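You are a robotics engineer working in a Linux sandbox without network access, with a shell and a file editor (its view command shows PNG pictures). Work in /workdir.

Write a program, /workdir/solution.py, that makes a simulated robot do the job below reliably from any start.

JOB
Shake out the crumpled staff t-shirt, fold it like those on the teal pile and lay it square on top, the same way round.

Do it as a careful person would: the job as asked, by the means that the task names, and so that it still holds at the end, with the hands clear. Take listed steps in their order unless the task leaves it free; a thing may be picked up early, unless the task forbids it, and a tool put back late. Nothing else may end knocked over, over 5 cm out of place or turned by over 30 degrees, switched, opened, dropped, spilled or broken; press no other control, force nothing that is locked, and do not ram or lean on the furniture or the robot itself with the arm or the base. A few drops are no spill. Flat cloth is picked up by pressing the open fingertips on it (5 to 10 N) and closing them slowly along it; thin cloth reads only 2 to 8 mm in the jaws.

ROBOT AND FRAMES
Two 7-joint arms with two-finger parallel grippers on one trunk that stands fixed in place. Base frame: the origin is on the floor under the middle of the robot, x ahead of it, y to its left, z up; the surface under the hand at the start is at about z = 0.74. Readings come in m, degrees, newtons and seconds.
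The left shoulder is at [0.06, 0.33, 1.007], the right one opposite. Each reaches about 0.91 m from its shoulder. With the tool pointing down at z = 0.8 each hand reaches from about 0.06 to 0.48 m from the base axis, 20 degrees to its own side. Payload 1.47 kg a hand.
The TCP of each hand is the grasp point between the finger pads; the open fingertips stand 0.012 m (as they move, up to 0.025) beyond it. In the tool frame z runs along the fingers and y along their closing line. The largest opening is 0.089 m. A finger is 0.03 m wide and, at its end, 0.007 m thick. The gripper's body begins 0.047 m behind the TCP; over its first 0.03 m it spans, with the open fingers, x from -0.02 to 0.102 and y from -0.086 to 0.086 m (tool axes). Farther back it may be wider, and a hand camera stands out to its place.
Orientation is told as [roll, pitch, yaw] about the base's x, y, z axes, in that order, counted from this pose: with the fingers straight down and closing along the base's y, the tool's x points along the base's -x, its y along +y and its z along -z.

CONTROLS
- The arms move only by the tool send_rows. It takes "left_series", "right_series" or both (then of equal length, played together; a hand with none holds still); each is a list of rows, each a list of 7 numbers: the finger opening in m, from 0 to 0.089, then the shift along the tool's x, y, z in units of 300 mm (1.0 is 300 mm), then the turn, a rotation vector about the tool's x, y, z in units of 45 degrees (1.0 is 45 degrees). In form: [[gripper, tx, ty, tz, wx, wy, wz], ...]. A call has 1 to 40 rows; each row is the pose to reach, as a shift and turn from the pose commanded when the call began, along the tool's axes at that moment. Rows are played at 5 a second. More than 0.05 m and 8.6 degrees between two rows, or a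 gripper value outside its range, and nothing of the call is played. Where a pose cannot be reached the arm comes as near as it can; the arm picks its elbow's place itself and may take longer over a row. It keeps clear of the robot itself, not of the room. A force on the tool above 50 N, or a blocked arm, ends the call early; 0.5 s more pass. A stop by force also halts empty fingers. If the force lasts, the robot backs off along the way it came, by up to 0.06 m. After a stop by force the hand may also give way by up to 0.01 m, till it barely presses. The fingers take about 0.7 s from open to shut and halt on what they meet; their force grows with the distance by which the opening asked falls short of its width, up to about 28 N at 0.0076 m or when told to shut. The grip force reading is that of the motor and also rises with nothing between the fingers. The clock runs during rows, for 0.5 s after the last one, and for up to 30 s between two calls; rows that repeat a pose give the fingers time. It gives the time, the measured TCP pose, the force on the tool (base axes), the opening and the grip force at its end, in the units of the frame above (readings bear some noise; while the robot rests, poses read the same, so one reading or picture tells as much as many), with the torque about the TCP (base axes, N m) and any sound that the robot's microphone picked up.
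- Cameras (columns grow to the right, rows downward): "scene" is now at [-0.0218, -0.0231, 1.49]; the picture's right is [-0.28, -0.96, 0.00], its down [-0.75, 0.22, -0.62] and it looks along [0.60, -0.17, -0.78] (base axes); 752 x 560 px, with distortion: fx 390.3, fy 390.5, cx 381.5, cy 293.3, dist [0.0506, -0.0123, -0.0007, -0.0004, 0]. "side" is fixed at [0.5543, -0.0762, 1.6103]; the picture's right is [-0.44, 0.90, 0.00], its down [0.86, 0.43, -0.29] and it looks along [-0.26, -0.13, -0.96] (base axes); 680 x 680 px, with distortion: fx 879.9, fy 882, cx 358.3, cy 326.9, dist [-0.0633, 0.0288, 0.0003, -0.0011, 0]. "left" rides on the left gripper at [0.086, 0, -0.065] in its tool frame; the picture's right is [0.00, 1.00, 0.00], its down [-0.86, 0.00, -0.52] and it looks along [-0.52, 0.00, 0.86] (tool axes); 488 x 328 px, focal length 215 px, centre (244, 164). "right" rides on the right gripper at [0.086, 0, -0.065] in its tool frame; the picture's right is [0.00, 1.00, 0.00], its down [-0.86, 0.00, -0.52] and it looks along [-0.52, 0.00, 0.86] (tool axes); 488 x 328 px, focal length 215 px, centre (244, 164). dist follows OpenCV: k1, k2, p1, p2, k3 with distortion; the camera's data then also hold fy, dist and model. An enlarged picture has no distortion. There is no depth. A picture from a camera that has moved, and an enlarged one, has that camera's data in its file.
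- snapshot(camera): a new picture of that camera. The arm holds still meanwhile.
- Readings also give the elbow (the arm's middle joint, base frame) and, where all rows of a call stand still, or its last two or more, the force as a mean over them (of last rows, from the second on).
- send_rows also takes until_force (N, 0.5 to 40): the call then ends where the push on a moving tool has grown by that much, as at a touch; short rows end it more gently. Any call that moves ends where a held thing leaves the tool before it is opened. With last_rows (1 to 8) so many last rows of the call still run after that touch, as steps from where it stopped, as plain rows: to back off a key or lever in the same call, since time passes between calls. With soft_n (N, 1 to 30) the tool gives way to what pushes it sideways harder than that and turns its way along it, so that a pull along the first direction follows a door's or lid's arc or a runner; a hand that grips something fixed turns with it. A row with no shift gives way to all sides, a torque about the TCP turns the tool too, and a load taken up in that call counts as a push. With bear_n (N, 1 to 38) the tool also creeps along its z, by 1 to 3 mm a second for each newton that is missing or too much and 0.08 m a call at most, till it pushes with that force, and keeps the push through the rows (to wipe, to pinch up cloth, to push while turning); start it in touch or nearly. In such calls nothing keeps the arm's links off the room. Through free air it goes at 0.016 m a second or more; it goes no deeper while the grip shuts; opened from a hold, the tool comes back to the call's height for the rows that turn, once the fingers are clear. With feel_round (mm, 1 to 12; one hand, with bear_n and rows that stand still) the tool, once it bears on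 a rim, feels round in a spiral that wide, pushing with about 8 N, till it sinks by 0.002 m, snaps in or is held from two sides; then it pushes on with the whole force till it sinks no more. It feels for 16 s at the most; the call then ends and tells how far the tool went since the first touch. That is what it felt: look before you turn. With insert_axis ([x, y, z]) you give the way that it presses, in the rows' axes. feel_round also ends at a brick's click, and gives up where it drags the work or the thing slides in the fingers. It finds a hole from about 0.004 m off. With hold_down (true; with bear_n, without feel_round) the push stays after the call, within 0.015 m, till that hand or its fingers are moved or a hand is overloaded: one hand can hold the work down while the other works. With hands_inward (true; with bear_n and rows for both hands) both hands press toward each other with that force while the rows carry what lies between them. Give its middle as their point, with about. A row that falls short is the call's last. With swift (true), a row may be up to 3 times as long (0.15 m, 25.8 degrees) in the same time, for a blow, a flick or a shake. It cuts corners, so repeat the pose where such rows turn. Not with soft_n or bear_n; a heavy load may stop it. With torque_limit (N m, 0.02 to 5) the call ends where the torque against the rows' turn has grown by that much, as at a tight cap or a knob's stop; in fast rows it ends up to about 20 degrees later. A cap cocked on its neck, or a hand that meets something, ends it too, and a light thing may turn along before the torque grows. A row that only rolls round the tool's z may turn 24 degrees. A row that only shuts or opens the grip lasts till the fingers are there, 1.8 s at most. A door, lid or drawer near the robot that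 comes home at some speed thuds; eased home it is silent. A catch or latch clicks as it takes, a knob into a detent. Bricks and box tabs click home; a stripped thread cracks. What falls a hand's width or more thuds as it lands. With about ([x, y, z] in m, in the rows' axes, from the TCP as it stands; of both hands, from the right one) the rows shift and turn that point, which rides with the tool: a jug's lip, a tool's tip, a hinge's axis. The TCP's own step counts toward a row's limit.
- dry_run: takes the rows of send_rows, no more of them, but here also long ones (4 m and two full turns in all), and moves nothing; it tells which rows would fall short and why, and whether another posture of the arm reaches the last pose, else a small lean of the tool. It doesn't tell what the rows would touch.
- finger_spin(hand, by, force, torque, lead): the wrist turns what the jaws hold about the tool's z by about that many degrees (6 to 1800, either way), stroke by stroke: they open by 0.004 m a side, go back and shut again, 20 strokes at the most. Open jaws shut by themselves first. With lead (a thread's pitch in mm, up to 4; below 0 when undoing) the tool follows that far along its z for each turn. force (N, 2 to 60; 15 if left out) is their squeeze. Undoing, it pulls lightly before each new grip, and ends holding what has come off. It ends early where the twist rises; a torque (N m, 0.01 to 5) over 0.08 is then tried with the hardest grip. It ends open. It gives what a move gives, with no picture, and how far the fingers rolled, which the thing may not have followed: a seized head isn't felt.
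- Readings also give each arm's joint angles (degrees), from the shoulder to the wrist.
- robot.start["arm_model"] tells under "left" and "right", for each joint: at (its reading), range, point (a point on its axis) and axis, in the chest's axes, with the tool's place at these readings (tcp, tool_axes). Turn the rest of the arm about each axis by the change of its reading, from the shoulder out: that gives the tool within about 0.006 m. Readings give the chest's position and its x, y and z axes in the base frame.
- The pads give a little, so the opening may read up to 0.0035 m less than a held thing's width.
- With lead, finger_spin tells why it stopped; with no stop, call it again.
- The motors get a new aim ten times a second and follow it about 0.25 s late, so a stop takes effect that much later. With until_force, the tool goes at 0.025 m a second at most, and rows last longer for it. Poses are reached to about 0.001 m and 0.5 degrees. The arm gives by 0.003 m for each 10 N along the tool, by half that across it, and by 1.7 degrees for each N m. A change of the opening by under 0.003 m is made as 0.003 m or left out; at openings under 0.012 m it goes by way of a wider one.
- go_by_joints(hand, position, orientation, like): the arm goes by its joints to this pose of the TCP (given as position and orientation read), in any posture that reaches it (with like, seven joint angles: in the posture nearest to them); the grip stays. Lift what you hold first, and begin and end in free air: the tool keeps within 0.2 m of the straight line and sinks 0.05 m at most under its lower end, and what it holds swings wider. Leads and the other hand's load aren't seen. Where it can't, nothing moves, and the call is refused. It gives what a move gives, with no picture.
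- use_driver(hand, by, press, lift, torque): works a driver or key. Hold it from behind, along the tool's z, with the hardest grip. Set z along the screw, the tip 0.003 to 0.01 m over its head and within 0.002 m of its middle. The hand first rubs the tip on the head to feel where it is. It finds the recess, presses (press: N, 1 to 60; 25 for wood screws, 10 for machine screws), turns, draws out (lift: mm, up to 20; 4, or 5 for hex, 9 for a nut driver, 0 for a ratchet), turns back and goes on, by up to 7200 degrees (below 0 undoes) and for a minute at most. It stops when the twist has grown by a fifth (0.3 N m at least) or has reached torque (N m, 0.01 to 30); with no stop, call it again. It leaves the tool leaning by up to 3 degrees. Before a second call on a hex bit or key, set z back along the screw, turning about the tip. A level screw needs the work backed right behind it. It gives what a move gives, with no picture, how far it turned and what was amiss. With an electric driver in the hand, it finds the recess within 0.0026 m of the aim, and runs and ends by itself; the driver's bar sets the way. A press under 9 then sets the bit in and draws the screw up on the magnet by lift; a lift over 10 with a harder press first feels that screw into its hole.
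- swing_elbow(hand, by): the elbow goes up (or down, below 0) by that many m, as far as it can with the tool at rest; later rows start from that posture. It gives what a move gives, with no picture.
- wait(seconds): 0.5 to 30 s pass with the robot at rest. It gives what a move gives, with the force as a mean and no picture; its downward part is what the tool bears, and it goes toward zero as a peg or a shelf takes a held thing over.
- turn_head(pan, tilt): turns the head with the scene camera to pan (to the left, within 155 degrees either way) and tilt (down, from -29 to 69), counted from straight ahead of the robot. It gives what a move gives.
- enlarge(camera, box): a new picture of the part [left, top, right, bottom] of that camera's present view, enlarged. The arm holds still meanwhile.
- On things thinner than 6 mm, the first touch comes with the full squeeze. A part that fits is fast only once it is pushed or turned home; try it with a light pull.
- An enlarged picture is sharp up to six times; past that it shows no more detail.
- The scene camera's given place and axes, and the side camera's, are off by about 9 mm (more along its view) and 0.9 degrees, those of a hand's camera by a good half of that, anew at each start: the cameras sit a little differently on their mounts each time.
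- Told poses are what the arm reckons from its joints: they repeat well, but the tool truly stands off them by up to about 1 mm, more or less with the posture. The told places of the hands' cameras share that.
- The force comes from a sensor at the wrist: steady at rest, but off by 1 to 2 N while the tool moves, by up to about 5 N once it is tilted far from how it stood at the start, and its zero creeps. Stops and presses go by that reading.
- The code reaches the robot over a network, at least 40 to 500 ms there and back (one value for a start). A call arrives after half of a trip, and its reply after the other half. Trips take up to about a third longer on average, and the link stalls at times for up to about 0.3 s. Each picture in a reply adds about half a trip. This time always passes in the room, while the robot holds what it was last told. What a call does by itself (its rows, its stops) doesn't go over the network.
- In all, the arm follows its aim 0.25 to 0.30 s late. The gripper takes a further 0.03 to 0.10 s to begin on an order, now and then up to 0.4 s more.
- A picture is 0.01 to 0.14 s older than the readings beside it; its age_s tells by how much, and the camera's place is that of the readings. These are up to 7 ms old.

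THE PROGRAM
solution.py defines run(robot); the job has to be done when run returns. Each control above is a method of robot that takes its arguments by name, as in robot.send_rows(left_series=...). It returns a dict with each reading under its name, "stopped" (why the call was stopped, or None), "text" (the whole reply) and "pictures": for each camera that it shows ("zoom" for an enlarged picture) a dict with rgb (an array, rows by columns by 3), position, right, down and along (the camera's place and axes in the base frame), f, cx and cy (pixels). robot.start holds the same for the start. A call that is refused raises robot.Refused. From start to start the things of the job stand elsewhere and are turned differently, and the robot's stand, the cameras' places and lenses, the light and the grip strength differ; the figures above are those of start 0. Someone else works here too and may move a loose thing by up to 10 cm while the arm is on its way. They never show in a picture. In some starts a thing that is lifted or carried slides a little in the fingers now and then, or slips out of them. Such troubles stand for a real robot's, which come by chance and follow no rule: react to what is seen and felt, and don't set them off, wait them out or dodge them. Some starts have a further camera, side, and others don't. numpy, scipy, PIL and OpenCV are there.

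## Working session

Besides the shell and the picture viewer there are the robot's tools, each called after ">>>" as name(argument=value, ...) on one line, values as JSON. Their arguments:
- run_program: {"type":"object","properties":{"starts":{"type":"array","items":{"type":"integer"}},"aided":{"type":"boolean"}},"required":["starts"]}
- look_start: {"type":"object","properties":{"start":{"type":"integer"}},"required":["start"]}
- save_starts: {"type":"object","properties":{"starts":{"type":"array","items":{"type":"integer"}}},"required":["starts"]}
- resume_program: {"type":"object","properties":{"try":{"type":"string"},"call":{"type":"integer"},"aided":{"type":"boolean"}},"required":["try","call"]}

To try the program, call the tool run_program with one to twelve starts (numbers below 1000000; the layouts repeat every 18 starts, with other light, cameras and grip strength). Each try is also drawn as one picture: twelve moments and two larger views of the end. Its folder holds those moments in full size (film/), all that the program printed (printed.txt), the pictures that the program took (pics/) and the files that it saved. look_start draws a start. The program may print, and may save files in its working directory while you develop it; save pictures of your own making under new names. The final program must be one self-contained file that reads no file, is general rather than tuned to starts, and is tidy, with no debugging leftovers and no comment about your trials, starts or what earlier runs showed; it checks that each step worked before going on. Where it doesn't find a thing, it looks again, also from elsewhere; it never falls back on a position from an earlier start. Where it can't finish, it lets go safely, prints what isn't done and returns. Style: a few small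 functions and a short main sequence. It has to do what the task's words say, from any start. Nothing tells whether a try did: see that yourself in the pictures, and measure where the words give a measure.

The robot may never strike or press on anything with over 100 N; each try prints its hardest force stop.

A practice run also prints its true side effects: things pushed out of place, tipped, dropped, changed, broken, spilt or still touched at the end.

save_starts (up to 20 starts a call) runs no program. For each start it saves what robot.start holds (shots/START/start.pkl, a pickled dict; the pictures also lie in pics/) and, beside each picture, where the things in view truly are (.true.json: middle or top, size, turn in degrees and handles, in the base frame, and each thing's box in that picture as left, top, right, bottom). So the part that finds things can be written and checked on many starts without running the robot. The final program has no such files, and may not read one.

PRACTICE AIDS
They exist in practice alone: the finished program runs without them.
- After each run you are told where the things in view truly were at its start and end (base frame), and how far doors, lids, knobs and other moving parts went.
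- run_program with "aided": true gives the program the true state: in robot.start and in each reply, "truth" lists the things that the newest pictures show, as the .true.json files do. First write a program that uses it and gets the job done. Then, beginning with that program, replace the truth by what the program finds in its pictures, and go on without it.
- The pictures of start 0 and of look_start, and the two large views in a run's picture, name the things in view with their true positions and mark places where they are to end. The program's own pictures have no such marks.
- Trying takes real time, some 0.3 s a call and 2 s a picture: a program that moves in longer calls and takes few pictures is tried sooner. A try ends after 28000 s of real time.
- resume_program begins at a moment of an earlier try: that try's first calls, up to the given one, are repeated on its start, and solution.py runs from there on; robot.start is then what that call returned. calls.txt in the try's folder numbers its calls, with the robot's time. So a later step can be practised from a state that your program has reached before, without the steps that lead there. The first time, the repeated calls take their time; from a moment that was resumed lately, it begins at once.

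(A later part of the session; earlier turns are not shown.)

View /workdir/dev/m.png

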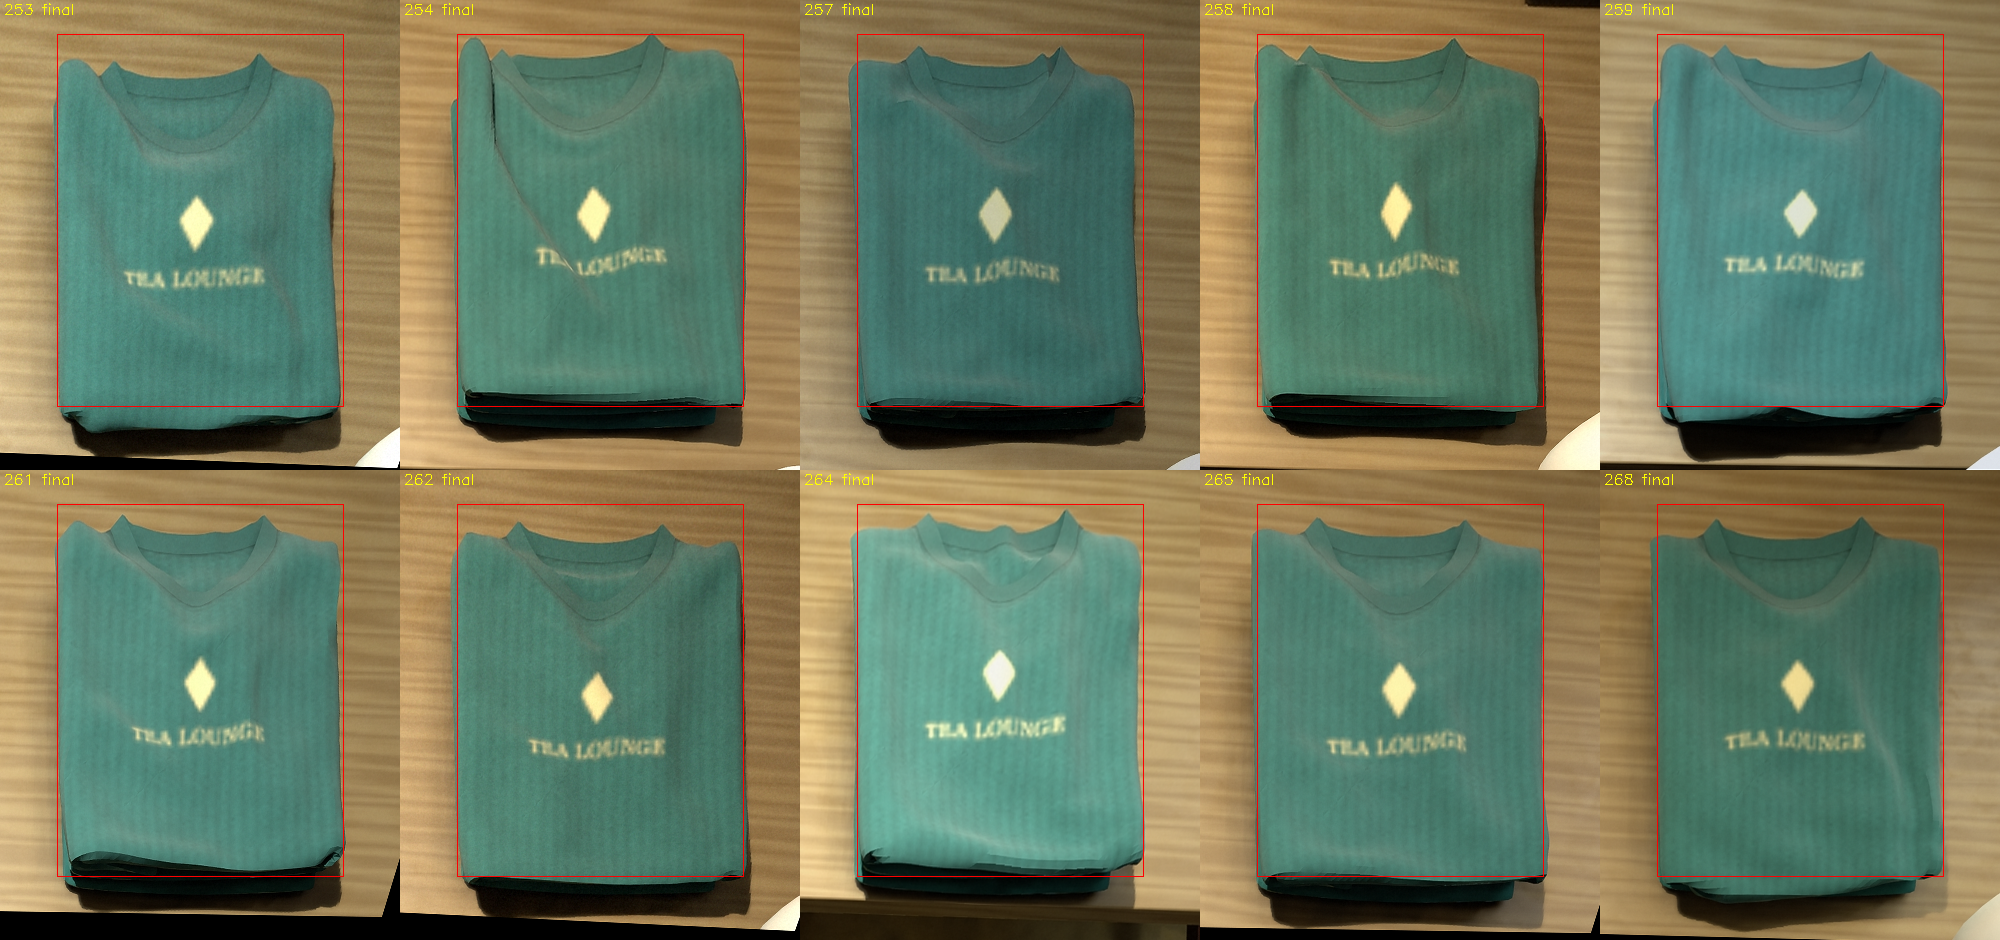

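View /workdir/dev/m1.png

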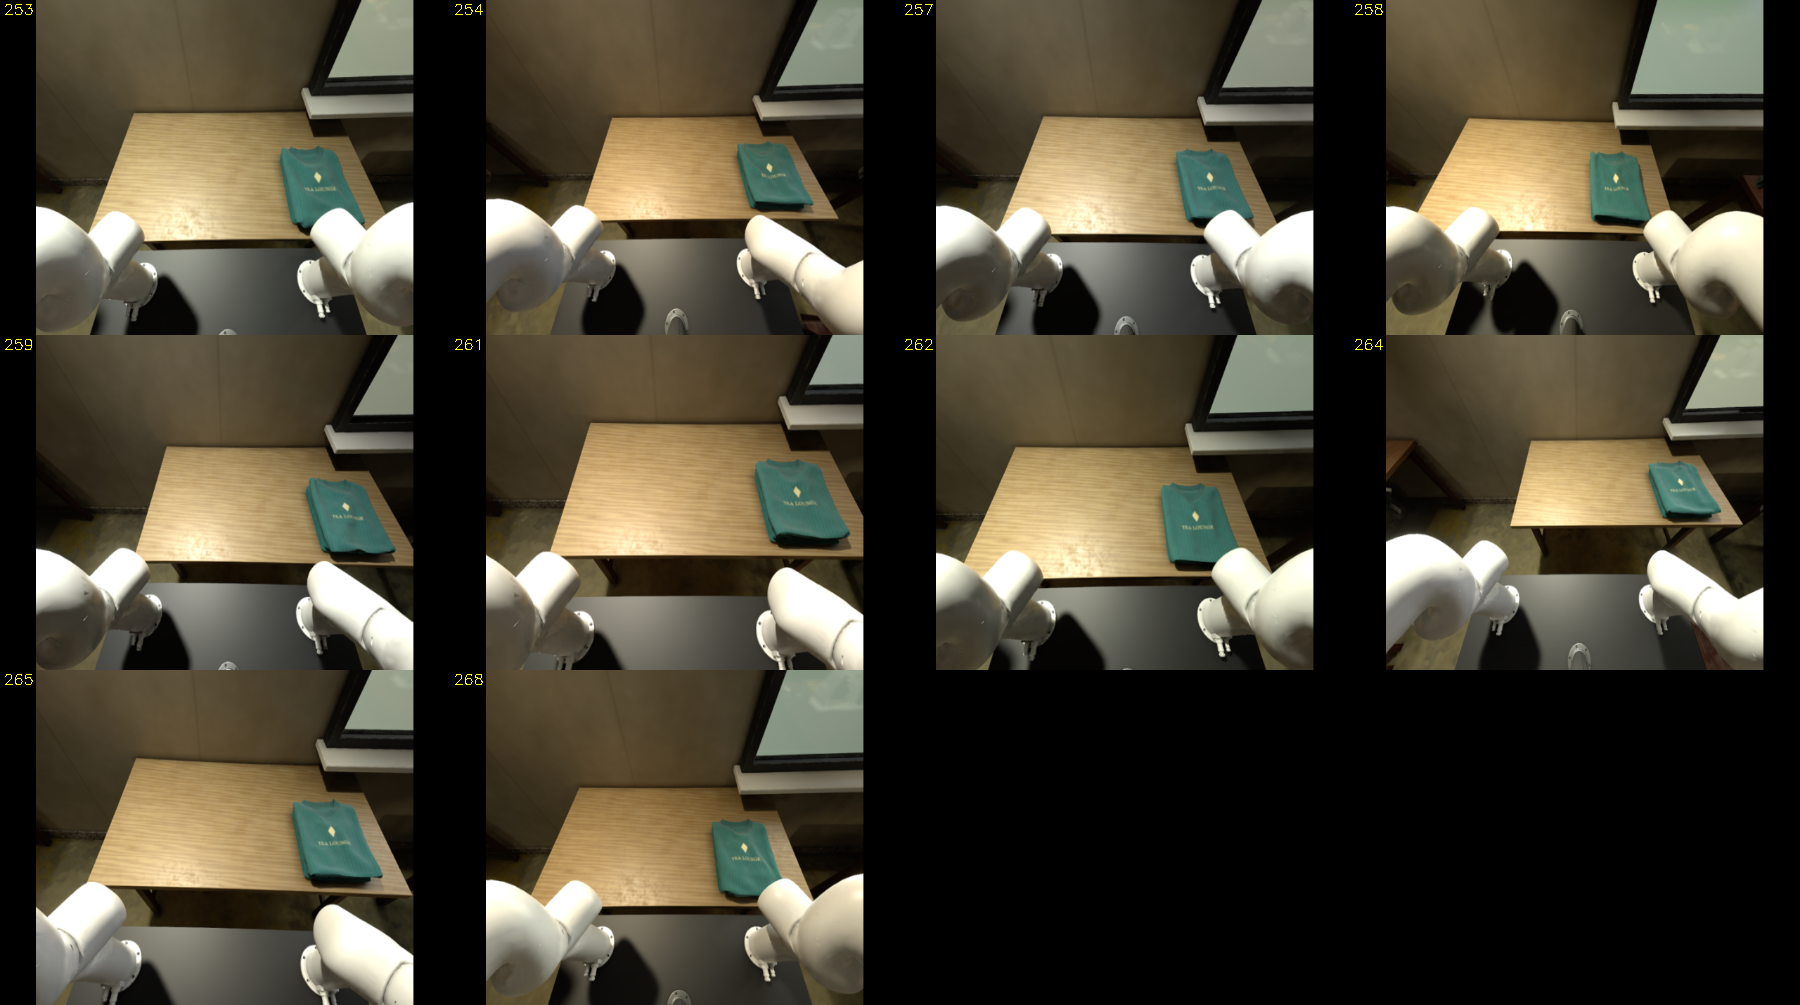

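```bash
cd /workdir; cmp solution.py dev/final_b.py && echo same; wc -l solution.py; ls; ls -d */ | head -50; ls tries 2>/dev/null | tail -30; ls dev
```

```text
same
909 solution.py
__pycache__
dev
pics
runs
shots
solution.py
start0
__pycache__/
dev/
pics/
runs/
shots/
start0/
dbg.py
dbg22.py
e1.py
e10.py
e11.py
e12.py
e13.py
e14.py
e15.py
e16.py
e17.py
e18.py
e19.py
e2.py
e20.py
e21.py
e22.py
e3.py
e4.py
e5.py
e6.py
e7.py
e8.py
e9.py
endtru.py
fake.py
fake2.py
fin.py
final_a.py
final_b.py
fr.py
geo.py
hchk.py
head.py
head22.py
hf.py
k1.py
kv.py
lays.py
lib.py
lib0.py
lib1.py
m.png
m1.png
m13.png
m14.png
m2.png
mk.sh
mont.py
res.py
rig.py
rig17.py
rig22.py
rig_old.py
rv.sh
rv2.sh
see.py
see17.py
see22.py
see_old.py
starts0.png
starts1.png
steps.py
steps12.py
steps13.py
steps14.py
steps15.py
steps16.py
steps17.py
steps18.py
steps22.py
steps23.py
steps5.py
steps6.py
sum.sh
t1.py
top.png
tops.py
tru.py
x1.py
```

```bash
cd /workdir; ls runs | tail -30; ls runs/$(ls runs | tail -1) | head -30
```

```text
031_start222
031_start224
031_start226
031_start228
031_start229
031_start230
031_start231
031_start233
032_start234
032_start235
032_start237
032_start238
032_start240
032_start242
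032_start243
032_start245
032_start246
032_start248
032_start249
032_start251
033_start253
033_start254
033_start257
033_start258
033_start259
033_start261
033_start262
033_start264
033_start265
033_start268
calls.txt
film
film.png
pics
printed.txt
solution.py
```

```bash
cd /workdir; cat solution.py | sed -n 1,460p
```

```text
"""Shake out the t-shirt, fold it and lay it on the pile.

The shirt is shaken and passed from tip to tip till it hangs by both sleeves and can be laid out flat. It is doubled
at half length and then draped onto the pile in such a way that both sides come to lie under the middle. For this
the pile is pushed within reach of both hands, and back afterwards.
"""
from contextlib import suppress

import cv2
import numpy as np
from scipy import interpolate, ndimage, optimize
from scipy.spatial.transform import Rotation as Rot, Slerp

HANDS = ("left", "right")
SIDE = {"left": 1, "right": -1}
SHOULDER = {hand: np.array([0.06, 0.33 * SIDE[hand], 1.007]) for hand in HANDS}
DOWN = Rot.from_matrix(np.diag([-1.0, 1.0, -1.0]))
ARM_LENGTH, WRIST_OFFSET, WRIST_LENGTH, FINGERTIP = 0.635, 0.076, 0.247, 0.024
TABLE_Z, PILE_Z, PILE_WIDTH, PILE_LENGTH = 0.74, 0.779, 0.262, 0.333
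CROSS_CREASE, SIDE_CREASE = 0.369, 0.146  # from the collar and from the middle line
PANS = (0, 25, -25)
ATTEMPTS, PATIENCE = 8, 1200


# ---------------------------------------------------------------- seeing
CELL = 0.002
MAP_X, MAP_Y = np.meshgrid(np.arange(0.1, 1.15, CELL), np.arange(-0.95, 0.95, CELL), indexing="ij")
# Half of the flat shirt, from the neck round the sleeve to the hem: u from its middle line, v from its collar.
HALF_OUTLINE = np.array([(0, 0.017), (0.04, 0.013), (0.076, 0.0), (0.096, 0.023), (0.203, 0.061),
                         (0.367, 0.178), (0.285, 0.305), (0.239, 0.284), (0.239, 0.695)])


def project(pic, points):
    d = np.asarray(points) - pic["position"]
    depth = np.maximum(d @ pic["along"], 1e-3)
    x, y = d @ pic["right"] / depth, d @ pic["down"] / depth
    if pic.get("dist") is not None:
        k1, k2, p1, p2, k3 = pic["dist"]
        r2 = np.minimum(x * x + y * y, 3)
        k = 1 + r2 * (k1 + r2 * (k2 + r2 * k3))
        x, y = x * k + 2 * p1 * x * y + p2 * (r2 + 2 * x * x), y * k + 2 * p2 * x * y + p1 * (r2 + 2 * y * y)
    return np.stack([pic["f"] * x + pic["cx"], pic.get("fy", pic["f"]) * y + pic["cy"]], -1)


def corrected(pic, error):
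    axes = np.stack([pic["right"], pic["down"], pic["along"]], 1)
    right, down, along = (axes @ Rot.from_rotvec(error[3:]).as_matrix()).T
    return dict(pic, position=pic["position"] + axes @ error[:3], right=right, down=down, along=along)


def top_view(pic, z):
    """The picture as a map of the plane at height z."""
    uv = project(pic, np.stack([MAP_X, MAP_Y, np.full_like(MAP_X, z)], -1)).astype(np.float32)
    return cv2.remap(np.ascontiguousarray(pic["rgb"]), uv, None, cv2.INTER_LINEAR).astype(np.float32)


def tint(rgb):
    """Above 0.06 on teal cloth, below 0.04 on the table."""
    rgb = cv2.GaussianBlur(rgb.astype(np.float32), (0, 0), 0.8)
    return (rgb[..., 1] - rgb[..., 0]) / (rgb[..., 1] + rgb[..., 0] + 20)


def places(mask):
    return np.stack([MAP_X[mask], MAP_Y[mask]], 1)


def sample(image, points):
    points = np.asarray(points)
    index = [(points[..., 0] - MAP_X[0, 0]) / CELL, (points[..., 1] - MAP_Y[0, 0]) / CELL]
    return ndimage.map_coordinates(image, np.reshape(index, (2, -1)), float, order=1, mode="nearest").reshape(points.shape[:-1])


def signed_distance(mask):
    return (ndimage.distance_transform_edt(~mask) - ndimage.distance_transform_edt(mask) + mask - 0.5) * CELL


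def blobs(mask, least):
    """The connected parts of a mask above an area, the largest first."""
    labels, n = ndimage.label(ndimage.binary_opening(mask, iterations=1))
    sizes = np.bincount(labels.ravel())[1:] * CELL ** 2
    return [ndimage.binary_fill_holes(labels == i + 1) for i in np.argsort(-sizes) if sizes[i] > least]


def unit(degrees):
    return np.stack([np.cos(np.radians(degrees)), np.sin(np.radians(degrees))], -1)


def heading(v):
    return np.degrees(np.arctan2(v[1], v[0]))


def on_table(frame, uv):
    """frame = (x, y, heading of v); u points 90 degrees to the left of v."""
    frame, uv = np.asarray(frame), np.asarray(uv, float)
    return frame[..., :2] + uv[..., :1] * unit(frame[..., 2] + 90) + uv[..., 1:] * unit(frame[..., 2])


def in_frame(frame, points):
    return (points - frame[:2]) @ np.stack([unit(frame[2] + 90), unit(frame[2])], 1)


def outline():
    """Points round the flat shirt, 5 mm apart, and their outward normals."""
    corners = np.vstack([HALF_OUTLINE, HALF_OUTLINE[::-1] * (-1, 1)])
    points, normals = [], []
    for a, b in zip(corners, corners[1:]):
        length = np.linalg.norm(b - a)
        for share in np.arange(0.0025, length, 0.005) / length:
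            points.append(a + share * (b - a))
            normals.append(unit(heading(b - a) - 90))
    return np.array(points), np.array(normals)


EDGE, NORMAL = outline()


def edge_gaps(distance, frames, part):
    """How far each point of a part of the outline lies from a like-facing edge of the cloth."""
    frames = np.asarray(frames)[..., None, :]
    on, inside, outside = (sample(distance, on_table(frames, EDGE[part] + out * NORMAL[part])) - out for out in (0, -0.02, 0.02))
    return abs(on) + 0.3 * np.maximum(inside, 0) + 0.3 * np.maximum(-outside, 0)


def refine(distance, frame, part):
    def miss(step):
        return np.r_[np.minimum(edge_gaps(distance, frame + step * (1, 1, 100), part), 0.025), 0.1 * step]

    def slope(step):
        return np.stack([miss(step + e) - miss(step - e) for e in 0.0005 * np.eye(3)], 1) / 0.001
    fit = optimize.least_squares(miss, np.zeros(3), slope, loss="cauchy", f_scale=0.005, x_scale=0.01, max_nfev=20)
    return frame + fit.x * (1, 1, 100)


def fit_part(mask, anchor, part, headings):
    """The frame, with a point of the outline on the cloth's edge, in which a part of the outline fits best."""
    distance = signed_distance(mask)
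    rim = places(mask & ~ndimage.binary_erosion(mask))
    rim = rim[np.unique(np.round(rim / 0.008), axis=0, return_index=True)[1]]
    frames = np.array([(*(point - anchor * unit(turn)), turn) for point in rim for turn in headings])
    rough = np.minimum(edge_gaps(distance, frames, np.flatnonzero(part)[::4]), 0.02).mean(1)
    fits = [refine(distance, frame, part) for frame in frames[np.argsort(rough)[:30]]]
    gaps = np.minimum(edge_gaps(distance, fits, part), 0.03).mean(1)
    return fits[np.argmin(gaps)], gaps.min()


def run_of(mask, start, direction):
    """How far a mask reaches from a point in a direction."""
    steps = np.arange(0, 0.7, 0.0005)
    return steps[np.argmin(sample(mask, start + steps[:, None] * unit(direction)) > 0.5)]


def body_frame(mask):
    """Frame of a shirt that lies with its hem toward the robot, how far the outline is off, and how far the sides lie open."""
    frame, gap = fit_part(mask, HALF_OUTLINE[-1, 1], EDGE[:, 1] > 0.485, range(150, 211, 3))
    seam = min(0.11 + run_of(~mask, on_table(frame, (u, 0.585)), frame[2] + 180) for u in (0.256, -0.256))
    return frame, gap, seam


def table_edges(pic, inside):
    """Near, far and left edge of the table top round a point on it."""
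    view = top_view(pic, TABLE_Z)
    bare = ndimage.binary_erosion(tint(view) < 0.04, iterations=5) & view.any(2)
    light = np.where(bare, np.log(view.sum(2) + 30), np.nan)
    i, j = ((inside - (MAP_X[0, 0], MAP_Y[0, 0])) / CELL).astype(int)

    def run_length(strip):
        fall = np.ma.median(np.ma.masked_invalid(strip[:-6] - strip[6:]), axis=1).filled(0)
        return CELL * (np.argmax(fall > 0.5 * fall.max()) + 5)
    across = light[:, j - 150:j + 150]
    near, far = inside[0] - run_length(across[i::-1]), inside[0] + run_length(across[i:])
    along = light[(MAP_X[:, 0] > near + 0.1) & (MAP_X[:, 0] < far - 0.1), j:]
    return near, far, inside[1] + run_length(along.T)


def side_of(mask, middle, direction, half):
    """Distance from a point to the straight side of a mask that faces a direction, and the way it truly faces."""
    across = np.linspace(-half, half, 16)
    reach = np.array([run_of(mask, middle + offset * unit(direction + 90), direction) for offset in across])
    return np.median(reach), direction - np.degrees(np.arctan(np.median(reach[8:] - reach[:8]) / (across[8] - across[0])))


def pile_top(pic, frame):
    """Frame (v toward the robot) of the pile's top, from its far and right edges, and the length that shows."""
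    mask = ndimage.binary_fill_holes(tint(top_view(pic, PILE_Z)) > 0.06)
    shrink = (pic["position"][2] - PILE_Z) / (pic["position"][2] - TABLE_Z)
    for _ in range(3):
        sides = [side_of(mask, frame[:2], frame[2] + turn, half) for turn, half in ((90, 0.12), (180, 0.09), (0, 0.09))]
        edges = np.array([1, -1, 1]) * [reach for reach, _ in sides]
        foot = (edges - (1 - shrink) * in_frame(frame, pic["position"][:2])[[0, 1, 1]]) / shrink
        right, far, near = np.where(abs(foot) < abs(edges), foot, edges)
        frame = np.r_[on_table(frame, (right - PILE_WIDTH / 2, far + PILE_LENGTH / 2)), sides[0][1] - 90]
    return frame, near - far


def print_cells(view, mask):
    """Where the shirt shows its print, and how bright its cells are."""
    red, green = view[..., 0] / np.median(view[..., 0][mask]), tint(view)
    return ndimage.binary_erosion(mask, iterations=12) & (green < 0.5 * np.median(green[mask])) & (red > 1.5), red


def print_frame(view, mask):
    """Frame of the shirt's print, with the origin in its diamond and v toward the lettering; None if it doesn't show."""
    printed, red = print_cells(view, mask)
    depth = ndimage.distance_transform_edt(printed) * CELL
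    if depth.max() < 0.008:
        return None
    centre = places(depth > 0.6 * depth.max()).mean(0)
    lettering = [(u, v) for u in np.arange(-0.066, 0.067, CELL) for v in np.arange(-0.004, 0.005, CELL)]
    frames = np.array([(*(centre + gap * unit(turn)), turn)
                       for gap in np.arange(0.044, 0.066, CELL) for turn in np.arange(150, 210, 0.5)])
    return np.r_[centre, frames[np.argmax(sample(np.minimum(red, 2), on_table(frames[:, None], lettering)).mean(1)), 2]]


def crease_area(view, mask, frame, half_width, first, last):
    """The area of deep shadow on the cloth within a rectangle in a frame."""
    inner = ndimage.binary_erosion(mask, iterations=2)
    u, v = in_frame(frame, places(inner)).T
    green = view[..., 1][inner][(abs(u) < half_width) & (v > first) & (v < last)]
    return (green < 0.7 * np.median(green)).sum() * CELL ** 2


def collar_offset(mask, pile):
    """How far the collar lies to the right of the pile's middle, going by its right tip."""
    across = np.arange(0.012, 0.11, CELL)
    return across[np.argmax([run_of(mask, on_table(pile, (u, 0)), pile[2] + 180) for u in across])] - 0.069


def finger_offset(pic, tcp, axes, opening):
    """Where the fingertips are seen in an enlarged picture, less where they should be, in pixels; and how clearly."""
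    tip = 0.012 - 0.042 + np.sqrt(0.055 ** 2 - (opening / 2 - 0.009) ** 2) - 0.001
    grey = np.log(cv2.GaussianBlur(pic["rgb"].astype(np.float32).mean(2), (0, 0), 1) + 25)
    shapes = []
    for length in (0.02, 0.035):
        shape = np.zeros(grey.shape, np.uint8)
        for side in (1, -1):
            box = [(x, side * (opening / 2 + y), tip - z) for x in (-0.015, 0.015) for y in (0, 0.007) for z in (0, length)]
            cv2.fillConvexPoly(shape, cv2.convexHull(np.round(project(pic, tcp + box @ axes.T)).astype(np.int32)), 1)
        shapes.append(shape)
    disc = cv2.getStructuringElement(cv2.MORPH_ELLIPSE, (11, 11))
    outside = (cv2.dilate(shapes[0], disc) > shapes[1]).astype(np.float32)
    inside = (shapes[0] > cv2.erode(shapes[1], disc)).astype(np.float32)
    x, y, w, h = cv2.boundingRect((outside + inside).astype(np.uint8))
    kernel = (outside / outside.sum() - inside / inside.sum())[y:y + h, x:x + w]
    _, contrast, _, at = cv2.minMaxLoc(cv2.matchTemplate(grey, kernel, cv2.TM_CCORR))
    return np.subtract(at, (x, y)), contrast


def camera_error(sightings):
    """Shift and turn of the head camera on its mount, from (picture, point, pixel) triples."""
    def miss(error):
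        off = [(project(corrected(pic, error), point) - pixel) / pic["f"] / 0.0015 for pic, point, pixel in sightings]
        return np.r_[np.ravel(off), error / [0.009, 0.009, 0.015, 0.016, 0.016, 0.016]]
    return optimize.least_squares(miss, np.zeros(6), loss="soft_l1", x_scale=0.01).x

# ---------------------------------------------------------------- moving
class Setback(Exception):
    """A step did not work; a hold may say where to take the shirt next."""

    def __init__(self, reason, hold=None):
        super().__init__(reason)
        self.hold = hold


class Lost(Exception):
    """The shirt is out of the robot's reach."""


def bearing(hand, point):
    return heading(np.asarray(point)[:2] - SHOULDER[hand][:2])


def lean_for(hand, tip, fingers=(0, 0, -1)):
    """Least outward lean of the fingers with which the arm reaches a fingertip point, and how far it then falls short."""
    leans = Rot.from_rotvec(np.outer(np.radians(np.arange(0, 130, 0.25)), [*unit(bearing(hand, tip) - 90), 0]))
    z = leans.apply(fingers)
    to_shoulder = SHOULDER[hand] - (tip - (WRIST_LENGTH + FINGERTIP) * z)
    along = (to_shoulder * z).sum(1)
    stretch = np.hypot(along, np.linalg.norm(to_shoulder - along[:, None] * z, axis=1) - WRIST_OFFSET)
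    limit = max(np.interp(tip[2], [0.8, 1.1], [ARM_LENGTH, ARM_LENGTH - 0.045]), stretch.min() + 0.012)
    best = np.argmax(stretch <= limit)
    return leans[best], stretch[best] - ARM_LENGTH


def lean_aside(hand, point, forward=0):
    """Least sideways lean of the fingers with which the arm reaches a point on the table."""
    for aside in np.arange(0, 46, 3) * np.sign(point[1] - SHOULDER[hand][1]):
        fingers = Rot.from_rotvec([aside, -forward, 0], degrees=True).apply([0, 0, -1])
        if lean_for(hand, np.r_[point, TABLE_Z], fingers)[0].magnitude() < 0.02:
            break
    return aside


def tool_pose(hand, state):
    axes = Rot.from_rotvec([state[6], -state[5], 0], degrees=True) * Rot.from_euler("z", state[3], degrees=True) * DOWN
    axes = lean_for(hand, state[:3], axes.apply([0, 0, 1]))[0] * axes
    return state[:3] - axes.apply([0, 0, FINGERTIP]), axes


class Rig:
    """The robot, steered by a state (fingertip x, y, z, yaw, opening, lean to x, lean to y) for each hand."""

    def __init__(self, robot):
        self.robot, self.reading = robot, robot.start
        self.state = {hand: np.array([*self.tip(hand), 180, 0.089, 0, 0]) for hand in HANDS}
        self.pan, self.camera_error = None, np.zeros(6)

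    def call(self, name, **arguments):
        try:
            reply = getattr(self.robot, name)(**arguments)
        except self.robot.Refused as reason:
            raise Setback(f"the robot refused {name}: {reason}") from None
        if "left_position" in reply:
            self.reading = reply
        return reply

    def pose(self, hand):
        turn = Rot.from_euler("xyz", self.reading[hand + "_orientation"], degrees=True)
        return np.array(self.reading[hand + "_position"]), turn * DOWN

    def tip(self, hand):
        tcp, axes = self.pose(hand)
        return tcp + axes.apply([0, 0, FINGERTIP])

    def span(self):
        return np.linalg.norm(self.tip("left") - self.tip("right"))

    def opening(self, hand):
        return self.reading[hand + "_opening"]

    def holds(self, hand):
        return self.state[hand][4] == 0 and 0.001 <= self.opening(hand) < 0.02

    def play(self, paths, **options):
        """Send absolute poses (tcp, axes, opening) and check the outcome; True if a touch that was asked for ended them."""
        for first in range(0, len(next(iter(paths.values()))), 40):
            series = {}
            for hand, path in paths.items():
                origin, axes = self.pose(hand)
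                series[hand + "_series"] = [
                    [float(opening), *(axes.inv().apply(tcp - origin) / 0.3).tolist(),
                     *((axes.inv() * turn).as_rotvec() / (np.pi / 4)).tolist()]
                    for tcp, turn, opening in path[first:first + 40]]
            stopped = self.call("send_rows", **series, **options)["stopped"]
            for hand, path in paths.items():
                goal, _, opening = path[first:first + 40][-1]
                if opening == 0 and not self.holds(hand):
                    stopped = f"the {hand} hand holds no cloth"
                elif not stopped and "bear_n" not in options and np.linalg.norm(self.pose(hand)[0] - goal) > 0.025:
                    stopped = f"the {hand} hand fell short"
            if stopped:
                for hand in paths:
                    self.state[hand][:3] = self.tip(hand)
                if "until_force" not in options or "as was asked" not in stopped:
                    raise Setback(stopped)
                return True
        return False

    def move(self, ways, step=0.046, hold=0, **options):
        """Go through waypoints in straight lines, the hands in step. None or a short waypoint keeps a value."""
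        paths = {hand: [(*self.pose(hand), self.state[hand][4])] for hand in ways}
        for leg, length in enumerate(np.broadcast_to(step, max(map(len, ways.values())))):
            ends = {}
            for hand, way in ways.items():
                goal = list(way[min(leg, len(way) - 1)]) + [None] * 7
                ends[hand] = np.array([old if new is None else new for old, new in zip(self.state[hand], goal)])
            rows = self.rows_between(ends, {hand: path[-1] for hand, path in paths.items()}, length, options.get("swift"))
            for hand in ways:
                paths[hand] += rows[hand]
            self.state.update(ends)
        return self.play({hand: path[1:] + path[-1:] * hold for hand, path in paths.items()}, **options)

    def rows_between(self, ends, firsts, step, swift):
        """Poses from the present states to the ends, spaced evenly within the limits of a row."""
        share = np.linspace(0, 1, 41)
        curves, effort = {}, np.full(40, 1e-6)
        for hand, end in ends.items():
            states = np.linspace(self.state[hand], end, 41)
            poses = [firsts[hand][:2]] + [tool_pose(hand, state) for state in states[1:]]
            tcps, turns = np.array([p[0] for p in poses]), Rot.concatenate([p[1] for p in poses])
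            curves[hand] = interpolate.interp1d(share, np.c_[tcps, states[:, 4]], axis=0), Slerp(share, turns)
            effort = np.max([effort, np.linalg.norm(np.diff(tcps, axis=0), axis=1) / step,
                             (turns[:-1].inv() * turns[1:]).magnitude() / np.radians(23 if swift else 7.8)], 0)
        total = np.r_[0, np.cumsum(effort)]
        at = np.interp(np.linspace(0, total[-1], int(np.ceil(total[-1])) + 1)[1:], total, share)
        return {hand: [(line(t)[:3], turn(t), np.clip(line(t)[3], 0, 0.089)) for t in at]
                for hand, (line, turn) in curves.items()}

    def grip(self, openings, **options):
        """Work the fingers through a series of openings for each hand."""
        for hand, series in openings.items():
            self.state[hand][4] = series[-1]
        self.play({hand: [(*self.pose(hand), opening) for opening in series] for hand, series in openings.items()}, **options)
        for hand in openings:
            self.state[hand][:3] = self.tip(hand)

    def by_joints(self, hand, position, orientation, yaw):
        """Go to a pose in the posture with the elbow upright."""
        side, turn = SIDE[hand], bearing(hand, position)
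        self.call("go_by_joints", hand=hand, position=position, orientation=orientation,
                  like=[-side * turn, -33, 0, 125, 0, 90, side * (yaw - 180 - turn)])

    def home(self):
        for hand, side in SIDE.items():
            self.state[hand][:3] = 0.35, 0.45 * side, 1.1 - FINGERTIP
            try:
                self.by_joints(hand, [0.35, 0.45 * side, 1.1], [0, 0, 180], 180)
            except Setback:
                self.move({hand: [()]})

    def untwist(self, hands):
        """Bring an arm that has wound itself up back to its usual posture, if need be from nearer its shoulder."""
        for hand in hands:
            if abs(self.reading[hand + "_joint angles"][2]) < 20:
                continue
            state, pose = self.state[hand], (self.reading[hand + "_position"], self.reading[hand + "_orientation"])
            for last in (False, True):
                try:
                    self.by_joints(hand, *pose, state[3])
                    self.state[hand] = state
                    break
                except Setback:
                    back = (*(SHOULDER[hand][:2] + 0.34 * unit(bearing(hand, state))), 1.05, None, None, 0, 0)
                    self.move({hand: [state if last else back]})

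    def park(self, hands=HANDS):
        """Draw the hands up and aside, out of the camera's view."""
        ways = {}
        for hand in hands:
            x, _, z = self.state[hand][:3]
            rest = (0.22, 0.6 * SIDE[hand], 1.08, 180 + 30 * SIDE[hand], 0.05, 0, 0)
            if np.linalg.norm(self.tip(hand) - rest[:3]) > 0.03:
                ways[hand] = [(None, None, max(z, 0.88)), (max(x, 0.35), None, max(z, 0.92)), rest]
        if ways:
            self.move(ways)
            self.untwist(ways)

    def look(self, pan=0):
        if pan != self.pan:
            self.call("turn_head", pan=pan, tilt=56)
            self.pan = pan
        return corrected(self.call("snapshot", camera="scene")["pictures"]["scene"], self.camera_error)

    def zoom(self, pic, point, half_width):
        half = np.array([half_width, 0.75 * half_width])
        middle = np.clip(project(pic, point), half, pic["rgb"].shape[1::-1] - half)
        box = np.r_[middle - half, middle + half].astype(int).tolist()
        return corrected(self.call("enlarge", camera="scene", box=box)["pictures"]["zoom"], self.camera_error)


# ---------------------------------------------------------------- the table
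def calibrate(rig):
    """Find how the head camera sits on its mount by looking at the fingertips."""
    pic = rig.look()
    sightings = []
    for x, y in ((0.34, 0.2), (0.58, 0.2)):
        rig.move({hand: [(x, y * side, 0.93, 180 + 25 * side, 0.089)] for hand, side in SIDE.items()})
        for hand in HANDS:
            tcp, axes = rig.pose(hand)
            zoom = rig.zoom(pic, rig.tip(hand), 60)
            offset, contrast = finger_offset(zoom, tcp, axes.as_matrix(), rig.opening(hand))
```

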